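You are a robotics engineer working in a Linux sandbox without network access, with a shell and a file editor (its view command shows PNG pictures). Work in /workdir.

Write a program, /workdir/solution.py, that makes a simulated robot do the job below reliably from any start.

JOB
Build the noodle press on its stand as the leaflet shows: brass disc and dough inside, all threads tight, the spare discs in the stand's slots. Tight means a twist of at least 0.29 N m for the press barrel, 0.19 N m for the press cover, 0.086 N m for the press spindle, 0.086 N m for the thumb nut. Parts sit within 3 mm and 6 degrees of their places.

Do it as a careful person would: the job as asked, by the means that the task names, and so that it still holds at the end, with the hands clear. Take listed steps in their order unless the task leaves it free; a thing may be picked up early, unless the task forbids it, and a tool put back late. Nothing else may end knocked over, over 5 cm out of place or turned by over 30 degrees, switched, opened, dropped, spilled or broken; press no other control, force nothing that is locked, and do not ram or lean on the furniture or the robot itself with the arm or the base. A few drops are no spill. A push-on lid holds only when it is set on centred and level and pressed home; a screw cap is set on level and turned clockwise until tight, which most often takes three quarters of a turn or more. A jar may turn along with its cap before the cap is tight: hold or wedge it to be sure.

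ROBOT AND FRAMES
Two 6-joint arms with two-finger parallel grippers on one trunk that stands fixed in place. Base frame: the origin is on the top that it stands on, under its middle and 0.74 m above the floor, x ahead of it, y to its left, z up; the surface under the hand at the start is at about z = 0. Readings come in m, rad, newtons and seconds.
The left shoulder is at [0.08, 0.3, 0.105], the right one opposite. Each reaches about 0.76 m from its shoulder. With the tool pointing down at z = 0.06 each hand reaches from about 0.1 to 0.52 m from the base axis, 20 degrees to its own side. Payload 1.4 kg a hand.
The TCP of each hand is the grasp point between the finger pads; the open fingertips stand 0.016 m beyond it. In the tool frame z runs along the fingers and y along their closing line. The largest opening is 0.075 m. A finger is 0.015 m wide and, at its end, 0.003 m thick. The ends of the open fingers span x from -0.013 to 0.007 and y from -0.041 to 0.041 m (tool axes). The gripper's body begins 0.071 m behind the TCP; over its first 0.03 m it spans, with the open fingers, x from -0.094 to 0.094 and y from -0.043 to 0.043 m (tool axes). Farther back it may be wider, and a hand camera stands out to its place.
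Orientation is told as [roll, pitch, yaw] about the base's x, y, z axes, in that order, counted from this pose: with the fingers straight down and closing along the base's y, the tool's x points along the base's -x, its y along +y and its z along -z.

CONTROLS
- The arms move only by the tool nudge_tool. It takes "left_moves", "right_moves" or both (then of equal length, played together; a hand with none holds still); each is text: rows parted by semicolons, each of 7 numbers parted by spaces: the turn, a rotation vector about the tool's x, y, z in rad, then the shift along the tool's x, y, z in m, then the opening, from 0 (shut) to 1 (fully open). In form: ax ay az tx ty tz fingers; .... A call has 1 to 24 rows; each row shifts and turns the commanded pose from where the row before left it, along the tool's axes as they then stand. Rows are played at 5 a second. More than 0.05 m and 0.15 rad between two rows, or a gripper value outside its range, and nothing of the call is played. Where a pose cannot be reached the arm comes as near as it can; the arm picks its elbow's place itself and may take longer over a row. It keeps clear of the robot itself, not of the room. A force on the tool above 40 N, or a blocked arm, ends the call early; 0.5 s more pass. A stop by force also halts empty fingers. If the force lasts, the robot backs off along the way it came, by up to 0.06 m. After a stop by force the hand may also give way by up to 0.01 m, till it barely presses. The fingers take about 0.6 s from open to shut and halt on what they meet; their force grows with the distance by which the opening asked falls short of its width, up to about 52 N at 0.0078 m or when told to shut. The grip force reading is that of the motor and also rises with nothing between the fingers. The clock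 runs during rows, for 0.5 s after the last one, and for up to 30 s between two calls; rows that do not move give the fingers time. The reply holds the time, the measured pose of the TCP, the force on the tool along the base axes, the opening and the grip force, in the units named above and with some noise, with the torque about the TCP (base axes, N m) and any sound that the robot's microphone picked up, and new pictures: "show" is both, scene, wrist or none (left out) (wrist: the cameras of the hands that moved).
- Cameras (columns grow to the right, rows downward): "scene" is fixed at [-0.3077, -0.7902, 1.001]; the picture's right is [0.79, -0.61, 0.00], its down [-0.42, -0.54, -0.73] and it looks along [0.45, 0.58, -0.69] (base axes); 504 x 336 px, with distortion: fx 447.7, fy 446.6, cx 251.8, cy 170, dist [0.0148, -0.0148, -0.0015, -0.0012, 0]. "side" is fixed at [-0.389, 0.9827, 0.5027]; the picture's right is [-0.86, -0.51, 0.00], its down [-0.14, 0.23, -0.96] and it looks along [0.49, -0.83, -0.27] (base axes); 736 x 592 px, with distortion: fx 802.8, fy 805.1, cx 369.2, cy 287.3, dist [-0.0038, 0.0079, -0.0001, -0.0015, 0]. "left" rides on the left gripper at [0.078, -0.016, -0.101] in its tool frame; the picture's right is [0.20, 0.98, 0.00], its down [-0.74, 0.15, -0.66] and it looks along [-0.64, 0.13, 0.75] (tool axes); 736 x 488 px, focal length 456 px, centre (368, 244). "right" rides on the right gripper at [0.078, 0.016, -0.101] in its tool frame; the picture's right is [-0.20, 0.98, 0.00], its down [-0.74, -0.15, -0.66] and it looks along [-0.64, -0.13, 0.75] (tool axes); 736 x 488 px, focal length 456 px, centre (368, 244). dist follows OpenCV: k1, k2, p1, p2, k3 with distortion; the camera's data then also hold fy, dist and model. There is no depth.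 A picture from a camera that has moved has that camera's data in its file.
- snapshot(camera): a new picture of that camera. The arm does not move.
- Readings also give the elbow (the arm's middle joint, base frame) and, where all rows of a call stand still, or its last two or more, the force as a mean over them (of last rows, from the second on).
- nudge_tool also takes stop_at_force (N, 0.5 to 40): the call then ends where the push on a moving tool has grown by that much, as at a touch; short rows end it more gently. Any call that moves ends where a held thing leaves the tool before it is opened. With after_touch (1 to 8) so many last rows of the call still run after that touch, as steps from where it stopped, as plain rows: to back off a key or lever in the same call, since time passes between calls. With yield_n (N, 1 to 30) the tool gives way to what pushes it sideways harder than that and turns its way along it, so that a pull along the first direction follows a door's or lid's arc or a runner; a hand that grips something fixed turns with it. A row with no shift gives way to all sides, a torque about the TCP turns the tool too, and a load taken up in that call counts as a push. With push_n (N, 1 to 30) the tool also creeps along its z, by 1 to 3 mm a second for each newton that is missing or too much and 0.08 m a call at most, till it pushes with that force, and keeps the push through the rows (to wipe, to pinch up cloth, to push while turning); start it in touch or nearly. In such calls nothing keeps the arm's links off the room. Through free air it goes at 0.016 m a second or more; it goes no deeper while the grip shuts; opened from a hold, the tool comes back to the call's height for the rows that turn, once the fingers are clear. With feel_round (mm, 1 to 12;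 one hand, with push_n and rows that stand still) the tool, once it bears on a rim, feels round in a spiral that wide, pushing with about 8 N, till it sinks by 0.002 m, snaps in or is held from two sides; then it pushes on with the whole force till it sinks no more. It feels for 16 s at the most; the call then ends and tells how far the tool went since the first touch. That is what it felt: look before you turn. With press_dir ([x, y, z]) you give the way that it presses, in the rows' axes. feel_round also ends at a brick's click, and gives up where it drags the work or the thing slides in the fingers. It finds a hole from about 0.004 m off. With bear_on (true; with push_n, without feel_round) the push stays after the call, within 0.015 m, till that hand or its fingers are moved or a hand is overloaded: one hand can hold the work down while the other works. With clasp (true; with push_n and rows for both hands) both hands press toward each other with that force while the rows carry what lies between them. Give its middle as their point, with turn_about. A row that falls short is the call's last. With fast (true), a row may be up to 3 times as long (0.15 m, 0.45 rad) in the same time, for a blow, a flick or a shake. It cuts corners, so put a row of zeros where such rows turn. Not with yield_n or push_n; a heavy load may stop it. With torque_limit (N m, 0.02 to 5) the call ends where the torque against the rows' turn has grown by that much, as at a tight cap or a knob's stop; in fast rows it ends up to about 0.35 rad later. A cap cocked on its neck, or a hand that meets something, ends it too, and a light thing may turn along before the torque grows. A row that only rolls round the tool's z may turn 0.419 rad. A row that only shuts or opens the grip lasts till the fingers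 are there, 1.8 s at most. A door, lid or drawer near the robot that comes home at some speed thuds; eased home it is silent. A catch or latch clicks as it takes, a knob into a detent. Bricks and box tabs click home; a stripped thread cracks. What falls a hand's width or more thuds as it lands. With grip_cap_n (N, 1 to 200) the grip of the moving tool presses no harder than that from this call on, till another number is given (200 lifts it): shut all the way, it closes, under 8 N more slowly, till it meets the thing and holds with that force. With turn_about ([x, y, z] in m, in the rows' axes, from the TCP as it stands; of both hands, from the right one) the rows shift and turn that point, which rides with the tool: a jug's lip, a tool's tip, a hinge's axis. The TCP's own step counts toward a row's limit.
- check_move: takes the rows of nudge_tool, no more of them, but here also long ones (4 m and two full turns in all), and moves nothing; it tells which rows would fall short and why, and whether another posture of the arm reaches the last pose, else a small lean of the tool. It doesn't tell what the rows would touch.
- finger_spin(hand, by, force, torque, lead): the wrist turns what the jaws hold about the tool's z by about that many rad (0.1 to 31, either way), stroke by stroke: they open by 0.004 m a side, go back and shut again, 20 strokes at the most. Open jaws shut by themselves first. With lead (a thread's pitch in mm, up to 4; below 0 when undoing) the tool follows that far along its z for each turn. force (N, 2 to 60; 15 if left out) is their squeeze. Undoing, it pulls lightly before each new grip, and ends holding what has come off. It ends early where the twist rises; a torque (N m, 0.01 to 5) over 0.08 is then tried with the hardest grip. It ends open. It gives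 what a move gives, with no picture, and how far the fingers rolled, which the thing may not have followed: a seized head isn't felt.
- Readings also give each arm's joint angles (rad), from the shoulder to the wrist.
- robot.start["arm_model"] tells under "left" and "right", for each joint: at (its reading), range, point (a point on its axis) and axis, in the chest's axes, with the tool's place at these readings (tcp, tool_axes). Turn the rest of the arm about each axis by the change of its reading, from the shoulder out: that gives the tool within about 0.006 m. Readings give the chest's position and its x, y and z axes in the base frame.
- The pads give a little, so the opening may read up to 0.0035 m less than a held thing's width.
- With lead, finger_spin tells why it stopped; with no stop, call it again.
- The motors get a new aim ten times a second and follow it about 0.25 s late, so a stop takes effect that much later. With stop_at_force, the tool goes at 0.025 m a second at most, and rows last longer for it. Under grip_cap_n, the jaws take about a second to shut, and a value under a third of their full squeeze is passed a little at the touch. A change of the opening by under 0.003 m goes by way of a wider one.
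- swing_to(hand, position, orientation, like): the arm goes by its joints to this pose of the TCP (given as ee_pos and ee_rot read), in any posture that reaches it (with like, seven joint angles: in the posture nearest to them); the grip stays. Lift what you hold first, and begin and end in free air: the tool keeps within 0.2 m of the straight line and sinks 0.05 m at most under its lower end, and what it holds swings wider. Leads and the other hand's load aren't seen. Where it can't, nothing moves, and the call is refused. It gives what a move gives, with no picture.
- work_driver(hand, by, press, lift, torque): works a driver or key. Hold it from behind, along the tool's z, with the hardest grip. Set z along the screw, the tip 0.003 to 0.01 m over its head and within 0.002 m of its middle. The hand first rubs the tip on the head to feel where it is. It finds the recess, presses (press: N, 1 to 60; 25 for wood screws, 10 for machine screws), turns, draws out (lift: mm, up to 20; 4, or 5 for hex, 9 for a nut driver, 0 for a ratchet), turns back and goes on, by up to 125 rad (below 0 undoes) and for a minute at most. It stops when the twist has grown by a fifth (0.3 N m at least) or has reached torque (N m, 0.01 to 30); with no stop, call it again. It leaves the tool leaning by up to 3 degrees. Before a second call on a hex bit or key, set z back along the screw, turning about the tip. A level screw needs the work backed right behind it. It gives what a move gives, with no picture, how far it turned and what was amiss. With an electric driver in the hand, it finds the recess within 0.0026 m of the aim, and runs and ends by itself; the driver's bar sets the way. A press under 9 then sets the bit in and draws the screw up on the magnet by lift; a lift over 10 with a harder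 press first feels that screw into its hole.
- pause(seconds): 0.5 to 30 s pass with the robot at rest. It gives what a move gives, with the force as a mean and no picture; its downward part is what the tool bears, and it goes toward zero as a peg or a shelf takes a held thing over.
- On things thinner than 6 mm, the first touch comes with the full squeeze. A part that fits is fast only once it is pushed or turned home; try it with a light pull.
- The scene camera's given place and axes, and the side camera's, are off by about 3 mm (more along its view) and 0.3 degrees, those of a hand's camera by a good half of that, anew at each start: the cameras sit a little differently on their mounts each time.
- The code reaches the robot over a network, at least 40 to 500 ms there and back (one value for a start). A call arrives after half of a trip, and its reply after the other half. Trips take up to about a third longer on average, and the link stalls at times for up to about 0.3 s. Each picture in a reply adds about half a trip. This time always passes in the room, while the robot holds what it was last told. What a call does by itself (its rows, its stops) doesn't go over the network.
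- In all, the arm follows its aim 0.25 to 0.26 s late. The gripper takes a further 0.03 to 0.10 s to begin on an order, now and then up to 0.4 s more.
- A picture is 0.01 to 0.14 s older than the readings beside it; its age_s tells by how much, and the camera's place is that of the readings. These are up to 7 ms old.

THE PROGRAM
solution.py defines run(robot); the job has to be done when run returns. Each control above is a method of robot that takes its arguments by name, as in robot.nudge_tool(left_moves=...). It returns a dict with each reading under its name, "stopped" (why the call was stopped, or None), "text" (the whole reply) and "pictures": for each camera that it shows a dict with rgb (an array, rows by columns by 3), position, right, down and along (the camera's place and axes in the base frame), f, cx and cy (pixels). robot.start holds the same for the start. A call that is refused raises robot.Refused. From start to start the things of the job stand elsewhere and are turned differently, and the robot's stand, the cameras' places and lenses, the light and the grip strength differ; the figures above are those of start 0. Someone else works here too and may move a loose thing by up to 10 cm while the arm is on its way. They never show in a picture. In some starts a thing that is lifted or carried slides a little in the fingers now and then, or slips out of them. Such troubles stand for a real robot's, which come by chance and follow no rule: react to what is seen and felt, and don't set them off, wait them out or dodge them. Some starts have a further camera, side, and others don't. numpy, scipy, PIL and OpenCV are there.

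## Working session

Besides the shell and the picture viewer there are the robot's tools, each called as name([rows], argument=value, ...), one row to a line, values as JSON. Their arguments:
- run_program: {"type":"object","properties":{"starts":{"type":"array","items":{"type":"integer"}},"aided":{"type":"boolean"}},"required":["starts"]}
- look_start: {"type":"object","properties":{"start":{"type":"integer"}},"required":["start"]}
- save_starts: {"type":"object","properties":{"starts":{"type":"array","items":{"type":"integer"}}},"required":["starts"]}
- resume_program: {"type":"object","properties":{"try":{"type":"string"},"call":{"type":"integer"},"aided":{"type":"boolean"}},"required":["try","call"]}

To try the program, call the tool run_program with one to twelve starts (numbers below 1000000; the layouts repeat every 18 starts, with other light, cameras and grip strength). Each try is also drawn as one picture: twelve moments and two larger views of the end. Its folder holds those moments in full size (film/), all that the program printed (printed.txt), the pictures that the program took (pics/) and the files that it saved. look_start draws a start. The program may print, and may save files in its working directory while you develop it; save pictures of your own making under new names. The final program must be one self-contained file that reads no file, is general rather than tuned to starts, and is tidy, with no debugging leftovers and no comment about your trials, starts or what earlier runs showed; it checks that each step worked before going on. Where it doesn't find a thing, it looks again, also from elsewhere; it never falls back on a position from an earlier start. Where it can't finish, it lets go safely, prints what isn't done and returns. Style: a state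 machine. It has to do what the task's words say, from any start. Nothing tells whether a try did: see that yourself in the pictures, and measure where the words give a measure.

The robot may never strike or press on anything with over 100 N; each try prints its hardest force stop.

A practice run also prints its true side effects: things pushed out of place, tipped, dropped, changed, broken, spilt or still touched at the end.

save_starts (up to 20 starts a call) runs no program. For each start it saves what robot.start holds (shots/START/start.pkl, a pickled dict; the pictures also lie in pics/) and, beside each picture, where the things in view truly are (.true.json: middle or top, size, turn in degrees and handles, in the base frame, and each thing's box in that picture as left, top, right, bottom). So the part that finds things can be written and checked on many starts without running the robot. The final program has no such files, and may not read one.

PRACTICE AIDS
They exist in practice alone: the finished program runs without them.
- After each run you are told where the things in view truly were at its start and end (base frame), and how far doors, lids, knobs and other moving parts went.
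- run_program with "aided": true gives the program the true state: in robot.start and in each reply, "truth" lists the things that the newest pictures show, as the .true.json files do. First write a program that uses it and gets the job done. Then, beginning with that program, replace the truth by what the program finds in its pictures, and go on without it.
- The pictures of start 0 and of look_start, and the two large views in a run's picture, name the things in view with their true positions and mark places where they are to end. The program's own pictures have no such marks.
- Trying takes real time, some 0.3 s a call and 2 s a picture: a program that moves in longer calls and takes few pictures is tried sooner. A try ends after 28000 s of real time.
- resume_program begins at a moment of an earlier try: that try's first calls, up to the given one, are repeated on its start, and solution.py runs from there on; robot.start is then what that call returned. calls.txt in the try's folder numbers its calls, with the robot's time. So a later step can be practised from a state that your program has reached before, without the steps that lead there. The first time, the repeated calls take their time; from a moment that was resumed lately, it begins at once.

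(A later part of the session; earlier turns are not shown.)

```bash
cd /workdir; cat dev/harness.py dev/y1.py dev/y3.py dev/y5.py; grep -h TEST runs/033_start{96,99,105}/log.txt | cut -c1-200
```

```text
# ---- development harness ----
import pickle,base64,zlib,traceback,time,os
np.set_printoptions(precision=2,suppress=True,linewidth=200)
U=np.array([MM]*3+[DEG]*3)
class Proxy:
    def __init__(s,r,n=0): s.r=r;s.start=r.start;s.Refused=r.Refused;s.n=n;s.t=r.start.get('time',0);s.truth={};s.note(r.start)
    def note(s,x):
        s.t=x.get('time',s.t)
        for t in x.get('truth') or []:
            o=s.truth.get(t['name']); s.truth[t['name']]=t
            if o and not (JOB[0] and JOB[0].step and JOB[0].step.name==t['name'] and STATE_[0]!='pick') and 'pakoda' not in t['name'] and norm(np.subtract(o['centre'],t['centre']))>0.0035: dbg('  !! MOVED',t['name'],o['centre'],t['centre'],t['yaw'],t['tilt'])
    def __getattr__(s,k):
        f=getattr(s.r,k)
        def g(**a):
            x=f(**a);s.n+=1;s.note(x);s.last=x
            for line in x.get('text','').split('\n'):
                if k!='check_move' and any(w in line.lower() for w in('sound','heard','stopp','short','reach','clear of')): dbg('  !!',line[:300])
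            return x
        return g
P_=None;JOB=[None];BUSY=set();LOG=[];SHOWN=[0]
def dbg(*a):
    LOG.append('%4d %5.0f '%(P_.n,P_.t)+' '.join('%.2f'%x if isinstance(x,(float,np.floating)) else str(x) for x in a))
    open('log.txt','a').write(LOG[-1]+'\n')
def show(tag,views,items,size=None):
    ims=[]
    sh,pl=items[0]; pts=apply(pl,sh.rows[:,:3]); c=(pts.max(0)+pts.min(0))/2; rad=size or max(norm(pts-c,axis=1).max()*1.5,0.035)
    for v in views[-3:]:
        r=rad*v.focal[0]/norm(c-v.eye); sc=160/r; u=v.project(c)
        M=np.array([[sc,0,160-sc*u[0]],[0,sc,160-sc*u[1]]]); im=cv2.warpAffine(np.ascontiguousarray(v.rgb[:,:,::-1]),M,(320,320),flags=cv2.INTER_CUBIC)
        for k,(s,p) in enumerate(items):
            q,_=v.contour(s,p); q=q[v.sees(q,items[:k]+items[k+1:])]
            for w in v.project(q)*sc+M[:,2]: cv2.circle(im,(int(round(w[0])),int(round(w[1]))),1,[(0,255,0),(255,0,255),(255,255,0)][k%3],-1)
        im=np.ascontiguousarray(im[::-1,::-1]); cv2.putText(im,'%d %s'%(P_.n,tag),(3,14),0,0.5,(0,0,255),1); ims.append(im)
    SHOWN[0]+=1; cv2.imwrite('d%04d_%03d_%s.jpg'%(P_.n,SHOWN[0],tag),np.hstack(ims))
def keep(tag,views,extra):
    o=[]
    for v in views:
        o.append((cv2.imencode('.jpg',v.rgb,[1,97])[1],cv2.imencode('.png',v.free)[1],v.camera,v.focal,v.centre,v.lens))
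    seen={}; flatten(JOB[0],seen)
    pickle.dump((o,extra,zlib.compress(pickle.dumps((P_.n,seen,id(JOB[0]),STATE_[0],P_.truth)))),open('k_%s_%d.pkl'%(tag,P_.n),'wb'))
def kept(path):
    o,extra,blob=pickle.load(open(path,'rb')); V=[]
    for r,f,*rest in o:
        v=View.__new__(View); v.rgb=cv2.imdecode(r,1); v.free=cv2.imdecode(f,0); v.camera,v.focal,v.centre,v.lens=rest; v.edge_maps={}; V.append(v)
    job=restore(blob)[0]
    for v in V: v.blockers=[max(job.arms,key=lambda a:norm(apply(a.tool,a.mount[:3,3])-v.eye)*(1 if a is job.arm else 0.001)).body()] if job.arm else []
    return V,extra,job,pickle.loads(zlib.decompress(blob))[-1]
STATE_=['']
import io
CLS={c.__name__:c for c in(Job,Worker,Room,Eyes,Planner,Calibration)}
def flatten(o,seen):
    if o is P_: return ('@',)
    if isinstance(o,Step): return ('@step',o.name)
    if isinstance(o,Kind): return ('@kind',[k for k in KINDS if KINDS[k] is o][0])
    if isinstance(o,Grip): return ('@grip',tuple(o))
    if type(o).__name__ in CLS:
        if id(o) not in seen: seen[id(o)]=None; seen[id(o)]=(type(o).__name__,{k:flatten(v,seen) for k,v in o.__dict__.items()})
        return ('@obj',id(o))
    if isinstance(o,dict): return {k:flatten(v,seen) for k,v in o.items() if k!='pictures'}
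    if isinstance(o,(list,tuple)): return [flatten(v,seen) for v in o]
    return o
def inflate(seen,root):
    objs={i:CLS[c].__new__(CLS[c]) for i,(c,d) in seen.items()}
    def f(o):
        if isinstance(o,tuple): return P_ if o[0]=='@' else [s for s in STEPS if s.name==o[1]][0] if o[0]=='@step' else KINDS[o[1]] if o[0]=='@kind' else Grip(*o[1]) if o[0]=='@grip' else objs[o[1]]
        if isinstance(o,dict): return {k:f(v) for k,v in o.items()}
        return [f(v) for v in o] if isinstance(o,list) else o
    for i,(c,d) in seen.items(): objs[i].__dict__.update(DEFAULTS.get(c,{})); objs[i].__dict__.update(f(d))
    return objs[root]
DEFAULTS={}
HOOKS=[]
def mark(job,state):
    JOB[0]=job; STATE_[0]=state.__name__; seen={}; flatten(job,seen)
    dbg('==',state.__name__,job.step and job.step.name,'real %.0f'%(time.time()-T0))
    if state.__name__ not in('find','wake'): open('state_%d.pkl'%P_.n,'wb').write(zlib.compress(pickle.dumps((P_.n,seen,id(job),state.__name__,P_.truth))))
    for h in HOOKS: h(job,state)
def restore(blob):
    n,seen,root,name,truth=pickle.loads(zlib.decompress(blob))
    if P_: P_.n=n; P_.truth={**truth,**P_.truth}
    job=inflate(seen,root); return job,getattr(job,name)
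def tell(*names):
    o=[]
    for n in names:
        t=P_.truth.get(n)
        if t: o+=[n[-7:],(np.array(t['centre'][:2]+t['foot_top_z'])*1e3).round().astype(int),'yaw %d tilt %d'%(t['yaw'],t['tilt'])]
    if o: dbg('  TRUTH',*o)
T0=time.time()
SENT=[];_send=Arm.send
def send_(s,commands,**k):
    before=s.angles
    try: return _send(s,commands,**k)
    finally:
        with open('sent.pkl','ab') as f: pickle.dump((P_.n,s.hand,getattr(s,'load',None),STATE_[0],np.array(commands),before,s.angles,s.aim,{q:s.reply[s.hand+'_'+q] for q in('wrist_force','torque','grip_width','grasp_force')}),f)
Arm.send=send_
def run(robot):
    global P_
    P_=Proxy(robot)
    try:
        if 'STATE' in globals(): job,state=restore(base64.b64decode(STATE))
        else: job=Job(P_); state=job.wake
        job.run(state)
    except Exception: dbg(traceback.format_exc()); print(LOG[-1][-200:])
    dbg('real',time.time()-T0,'cpu',time.process_time())
def lost_hook(job,state):
    if state.__name__=='choose_step' and job.step and job.step.name not in SPARES and job.step.name in P_.truth:
        if norm(np.array(P_.truth[job.step.name]['centre'][:2])-job.room.stand[:2,3])>0.03: raise RuntimeError('LOST')
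HOOKS.append(lost_hook)
def budget_hook(job,state):
    if job.setbacks>3 or job.states>40: raise RuntimeError('BUDGET')
HOOKS.append(budget_hook)
# after the job: undo test (even) or strip test (odd) on the nut
def end_hook(job,state):
    if state.__name__!='finish' or len(job.room.mounted)<12: return
    try:
        job.step=step=[s for s in STEPS if s.name==NUT][0]; job.planner=Planner(job.room,job.arms,step); job.grip=step.kind.grips[0]
        job.gauge=lambda:0; job.take_stance(); del job.gauge; arm=job.arm
        arm.move(job.stroke_pose(0)); start=0.4*job.sweep
        arm.follow(arm.arc(job.stroke_pose(0),step.entry(job.room),start)); arm.shut(45)
        way=1 if P_.n%2 else -1
        for c in range(1,31):
            arm.send(arm.commands([arm.solve(job.stroke_pose(start+way*c*DEG))],press=6))
            dbg('TEST',way*c,arm.torque,arm.reply[arm.hand+'_wrist_force'],-twist_between(job.stroke_pose(start),arm.tool)[5]/DEG,[P_.truth[n]['yaw'] for n in(NUT,SPINDLE,COVER,BARREL,RING,'press stand')])
        arm.release(job.grip.opening); arm.lift(0.035)
    except Exception: dbg(traceback.format_exc())
HOOKS.append(end_hook)
FLIPPED=[]
def flip_hook(job,state):
    if state.__name__=='pick' and job.step.name==BARREL and not FLIPPED and norm(job.room.middle(BARREL)[:2]-[0.317,0.357])<0.012:
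        FLIPPED.append(1); job.room.put(BARREL,job.room.places[BARREL]@job.step.kind.over); dbg('FLIPPED')
HOOKS.append(flip_hook)
1330  2236 TEST 1 0.22 [3.0, 1.6, 6.3] -0.61 [19.0, -67.0, -141.0, 130.0, 145.0, -92.0]
1331  2237 TEST 2 0.18 [2.4, -1.0, 5.6] 0.32 [19.0, -67.0, -141.0, 130.0, 145.0, -92.0]
1332  2238 TEST 3 0.18 [1.8, 1.1, 5.2] 1.11 [19.0, -67.0, -141.0, 130.0, 145.0, -92.0]
1333  2239 TEST 4 0.18 [2.6, 1.6, 7.4] 1.92 [19.0, -67.0, -142.0, 130.0, 145.0, -92.0]
1334  2240 TEST 5 0.29 [3.7, 2.8, 5.9] 2.86 [18.0, -67.0, -142.0, 130.0, 145.0, -92.0]
1335  2241 TEST 6 0.18 [2.6, 1.7, 5.8] 3.86 [18.0, -67.0, -142.0, 130.0, 145.0, -92.0]
1336  2242 TEST 7 0.13 [1.6, 1.0, 5.2] 4.92 [18.0, -67.0, -142.0, 130.0, 145.0, -92.0]
1337  2243 TEST 8 0.14 [0.7, -1.2, 4.0] 6.28 [18.0, -67.0, -142.0, 130.0, 145.0, -92.0]
1338  2244 TEST 9 0.10 [-0.2, -0.3, 4.1] 7.18 [18.0, -67.0, -141.0, 130.0, 145.0, -92.0]
1339  2245 TEST 10 0.14 [0.6, -2.3, 1.5] 8.59 [18.0, -67.0, -142.0, 130.0, 145.0, -92.0]
1340  2246 TEST 11 0.03 [0.2, -2.6, 3.1] 9.74 [18.0, -67.0, -141.0, 130.0, 145.0, -92.0]
1341  2247 TEST 12 0.14 [0.8, -0.1, 4.3] 10.55 [18.0, -67.0, -141.0, 130.0, 145.0, -92.0]
1342  2248 TEST 13 0.08 [0.2, -0.3, 4.7] 11.19 [18.0, -67.0, -141.0, 130.0, 145.0, -92.0]
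1343  2249 TEST 14 0.15 [-1.0, -3.8, 3.6] 12.17 [18.0, -67.0, -141.0, 130.0, 145.0, -92.0]
1344  2250 TEST 15 0.14 [0.8, -2.8, 3.8] 13.27 [17.0, -67.0, -141.0, 130.0, 145.0, -92.0]
1345  2251 TEST 16 0.18 [-0.1, -2.1, 3.2] 14.07 [17.0, -67.0, -142.0, 130.0, 145.0, -92.0]
1346  2252 TEST 17 0.24 [-0.7, -2.4, 3.4] 14.87 [17.0, -67.0, -142.0, 130.0, 145.0, -92.0]
1347  2253 TEST 18 0.31 [-2.1, -3.2, 1.7] 15.79 [16.0, -67.0, -142.0, 130.0, 145.0, -92.0]
1348  2254 TEST 19 0.28 [-0.6, -2.0, 3.3] 16.66 [15.0, -67.0, -142.0, 129.0, 145.0, -92.0]
1349  2255 TEST 20 0.24 [0.0, -2.0, 4.2] 17.69 [14.0, -67.0, -142.0, 129.0, 145.0, -92.0]
1350  2256 TEST 21 0.41 [-0.7, -4.0, 3.3] 18.41 [14.0, -67.0, -142.0, 129.0, 145.0, -92.0]
1351  2256 TEST 22 0.28 [0.6, -2.3, 3.5] 19.43 [13.0, -68.0, -142.0, 129.0, 145.0, -92.0]
1352  2258 TEST 23 0.29 [0.2, -2.2, 2.5] 20.43 [12.0, -68.0, -142.0, 129.0, 145.0, -92.0]
1353  2259 TEST 24 0.30 [-1.3, -2.4, 3.8] 21.53 [11.0, -68.0, -143.0, 129.0, 144.0, -92.0]
1354  2260 TEST 25 0.38 [-1.1, -4.7, 2.3] 22.31 [11.0, -68.0, -143.0, 128.0, 144.0, -92.0]
1355  2260 TEST 26 0.28 [-0.7, -3.8, 3.3] 23.50 [10.0, -69.0, -143.0, 128.0, 144.0, -92.0]
1356  2262 TEST 27 0.34 [1.5, -2.0, 2.3] 24.21 [9.0, -69.0, -143.0, 128.0, 144.0, -92.0]
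1357  2262 TEST 28 0.40 [-1.2, -3.1, 3.1] 25.31 [8.0, -69.0, -144.0, 127.0, 144.0, -92.0]
1358  2263 TEST 29 0.33 [-0.9, -3.3, 2.7] 26.19 [7.0, -69.0, -144.0, 127.0, 144.0, -92.0]
1359  2264 TEST 30 0.34 [0.3, -3.5, 2.9] 27.55 [6.0, -70.0, -144.0, 127.0, 144.0, -92.0]
1270  1940 TEST 1 0.06 [3.1, 0.8, 6.9] 0.05 [22.0, -54.0, 65.0, 74.0, -34.0, -91.0]
1271  1941 TEST 2 0.10 [2.1, 0.2, 7.4] 0.90 [22.0, -54.0, 65.0, 74.0, -34.0, -91.0]
1272  1942 TEST 3 0.06 [0.8, -1.2, 5.3] 2.01 [22.0, -53.0, 65.0, 74.0, -34.0, -91.0]
1273  1943 TEST 4 0.05 [2.6, 0.1, 7.1] 3.04 [22.0, -53.0, 65.0, 74.0, -34.0, -91.0]
1274  1944 TEST 5 0.11 [2.7, 0.3, 6.6] 4.08 [22.0, -53.0, 65.0, 74.0, -34.0, -91.0]
1275  1945 TEST 6 0.11 [2.9, 0.4, 7.0] 4.75 [22.0, -54.0, 65.0, 74.0, -34.0, -91.0]
1276  1946 TEST 7 0.15 [1.1, -0.6, 5.2] 5.66 [22.0, -54.0, 65.0, 74.0, -34.0, -91.0]
1277  1947 TEST 8 0.29 [2.9, -0.2, 7.3] 6.35 [21.0, -54.0, 65.0, 74.0, -34.0, -91.0]
1278  1948 TEST 9 0.26 [2.0, -1.1, 5.5] 6.96 [21.0, -54.0, 65.0, 74.0, -34.0, -91.0]
1279  1948 TEST 10 0.28 [2.7, -1.0, 4.2] 7.92 [21.0, -54.0, 65.0, 73.0, -34.0, -91.0]
1280  1949 TEST 11 0.33 [3.0, 1.0, 6.5] 8.95 [20.0, -54.0, 65.0, 73.0, -34.0, -91.0]
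1281  1950 TEST 12 0.33 [1.6, -0.7, 5.4] 9.66 [19.0, -54.0, 65.0, 73.0, -34.0, -91.0]
1282  1951 TEST 13 0.29 [0.9, -0.8, 4.4] 10.77 [18.0, -55.0, 64.0, 73.0, -34.0, -91.0]
1283  1952 TEST 14 0.31 [2.2, -0.8, 4.7] 11.94 [17.0, -55.0, 64.0, 72.0, -34.0, -91.0]
1284  1953 TEST 15 0.38 [0.5, -2.3, 3.3] 12.82 [16.0, -55.0, 64.0, 72.0, -34.0, -91.0]
1285  1954 TEST 16 0.49 [3.6, -1.8, 3.8] 13.62 [16.0, -55.0, 63.0, 72.0, -34.0, -91.0]
1286  1955 TEST 17 0.38 [0.0, -2.4, 3.9] 14.65 [15.0, -56.0, 63.0, 72.0, -34.0, -91.0]
1287  1956 TEST 18 0.37 [0.0, -3.0, 3.8] 15.65 [14.0, -56.0, 63.0, 71.0, -35.0, -91.0]
1288  1957 TEST 19 0.37 [0.0, -2.1, 3.2] 16.47 [13.0, -56.0, 62.0, 71.0, -35.0, -91.0]
1289  1958 TEST 20 0.38 [-0.6, -2.4, 2.7] 17.74 [13.0, -57.0, 62.0, 70.0, -35.0, -91.0]
1290  1959 TEST 21 0.33 [-0.5, -2.8, 4.9] 18.46 [12.0, -57.0, 62.0, 70.0, -35.0, -91.0]
1291  1960 TEST 22 0.39 [0.3, -2.2, 4.4] 19.63 [11.0, -57.0, 62.0, 70.0, -35.0, -91.0]
1292  1960 TEST 23 0.39 [0.7, -2.3, 3.4] 20.18 [11.0, -58.0, 61.0, 70.0, -35.0, -91.0]
1293  1961 TEST 24 0.42 [0.2, -1.9, 4.2] 21.46 [10.0, -58.0, 61.0, 69.0, -35.0, -91.0]
1294  1962 TEST 25 0.43 [0.6, -3.8, 3.6] 22.34 [9.0, -58.0, 61.0, 69.0, -35.0, -91.0]
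1295  1963 TEST 26 0.55 [1.3, -3.9, 3.0] 23.55 [8.0, -59.0, 60.0, 69.0, -35.0, -91.0]
1296  1964 TEST 27 0.42 [0.8, -2.5, 4.2] 24.62 [8.0, -59.0, 60.0, 68.0, -35.0, -91.0]
1297  1965 TEST 28 0.41 [-1.3, -3.9, 2.6] 25.80 [7.0, -59.0, 60.0, 68.0, -35.0, -91.0]
1298  1966 TEST 29 0.44 [1.0, -3.4, 2.8] 26.40 [6.0, -60.0, 59.0, 68.0, -35.0, -91.0]
1299  1967 TEST 30 0.40 [0.9, -3.0, 2.9] 27.35 [6.0, -60.0, 59.0, 67.0, -35.0, -91.0]
1156  1682 TEST 1 0.17 [4.3, -0.4, 7.5] 0.09 [-30.0, -54.0, 26.0, -99.0, -95.0, -91.0]
1157  1683 TEST 2 0.19 [3.9, -0.1, 7.6] 0.77 [-30.0, -54.0, 26.0, -99.0, -95.0, -91.0]
1158  1684 TEST 3 0.24 [2.3, -2.2, 6.5] 1.79 [-31.0, -54.0, 26.0, -99.0, -95.0, -91.0]
1159  1684 TEST 4 0.27 [2.4, -1.6, 6.7] 2.69 [-31.0, -55.0, 26.0, -100.0, -95.0, -91.0]
1160  1685 TEST 5 0.31 [3.3, -0.9, 7.5] 3.70 [-32.0, -55.0, 26.0, -100.0, -95.0, -91.0]
1161  1686 TEST 6 0.30 [2.1, -0.9, 5.9] 4.34 [-33.0, -55.0, 26.0, -100.0, -95.0, -91.0]
1162  1687 TEST 7 0.37 [4.2, -0.7, 7.0] 5.36 [-34.0, -55.0, 26.0, -100.0, -95.0, -91.0]
1163  1688 TEST 8 0.40 [2.0, -2.2, 5.7] 6.42 [-35.0, -55.0, 25.0, -100.0, -95.0, -91.0]
1164  1688 TEST 9 0.31 [1.7, -1.2, 6.1] 7.12 [-35.0, -56.0, 25.0, -100.0, -95.0, -91.0]
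1165  1689 TEST 10 0.37 [3.4, -1.7, 5.8] 8.34 [-37.0, -56.0, 25.0, -101.0, -95.0, -91.0]
1166  1690 TEST 11 0.32 [2.7, -0.9, 5.2] 9.02 [-37.0, -56.0, 25.0, -101.0, -95.0, -91.0]
1167  1691 TEST 12 0.37 [3.0, -2.2, 5.2] 9.93 [-38.0, -56.0, 24.0, -101.0, -95.0, -91.0]
1168  1692 TEST 13 0.35 [1.1, -1.6, 4.3] 11.21 [-39.0, -57.0, 24.0, -102.0, -95.0, -91.0]
1169  1692 TEST 14 0.35 [1.5, -1.4, 4.3] 12.06 [-40.0, -57.0, 24.0, -102.0, -95.0, -91.0]
1170  1693 TEST 15 0.40 [1.2, -1.6, 3.5] 12.89 [-41.0, -57.0, 23.0, -102.0, -95.0, -91.0]
1171  1694 TEST 16 0.39 [0.4, -3.5, 2.9] 14.23 [-42.0, -58.0, 23.0, -103.0, -95.0, -91.0]
1172  1695 TEST 17 0.36 [0.0, -3.2, 3.6] 14.94 [-42.0, -58.0, 23.0, -103.0, -95.0, -91.0]
1173  1696 TEST 18 0.48 [-0.6, -3.4, 4.5] 15.84 [-43.0, -58.0, 22.0, -103.0, -95.0, -91.0]
1174  1696 TEST 19 0.47 [-0.5, -3.0, 2.6] 16.79 [-44.0, -59.0, 22.0, -104.0, -95.0, -91.0]
1175  1697 TEST 20 0.43 [0.1, -3.1, 3.7] 17.75 [-44.0, -59.0, 22.0, -104.0, -95.0, -91.0]
1176  1698 TEST 21 0.47 [-0.8, -3.5, 2.4] 18.73 [-45.0, -60.0, 21.0, -104.0, -95.0, -91.0]
1177  1699 TEST 22 0.51 [1.1, -2.2, 5.2] 19.77 [-46.0, -60.0, 21.0, -105.0, -95.0, -91.0]
1178  1700 TEST 23 0.39 [0.6, -3.0, 5.5] 20.72 [-47.0, -60.0, 21.0, -105.0, -95.0, -92.0]
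1179  1700 TEST 24 0.57 [-0.3, -3.3, 2.9] 21.86 [-48.0, -61.0, 20.0, -106.0, -95.0, -92.0]
1180  1701 TEST 25 0.50 [0.1, -4.1, 3.2] 22.90 [-48.0, -61.0, 20.0, -106.0, -95.0, -92.0]
1181  1702 TEST 26 0.42 [0.1, -2.3, 3.5] 23.66 [-49.0, -61.0, 20.0, -106.0, -95.0, -92.0]
1182  1703 TEST 27 0.43 [-0.2, -3.5, 3.5] 24.64 [-49.0, -61.0, 20.0, -106.0, -95.0, -92.0]
1183  1704 TEST 28 0.43 [-0.5, -3.0, 4.9] 25.64 [-50.0, -61.0, 19.0, -106.0, -95.0, -92.0]
1184  1704 TEST 29 0.44 [0.4, -3.4, 4.1] 26.59 [-50.0, -62.0, 19.0, -107.0, -95.0, -92.0]
1185  1705 TEST 30 0.49 [0.9, -4.0, 4.0] 27.50 [-51.0, -62.0, 19.0, -107.0, -95.0, -92.0]
```

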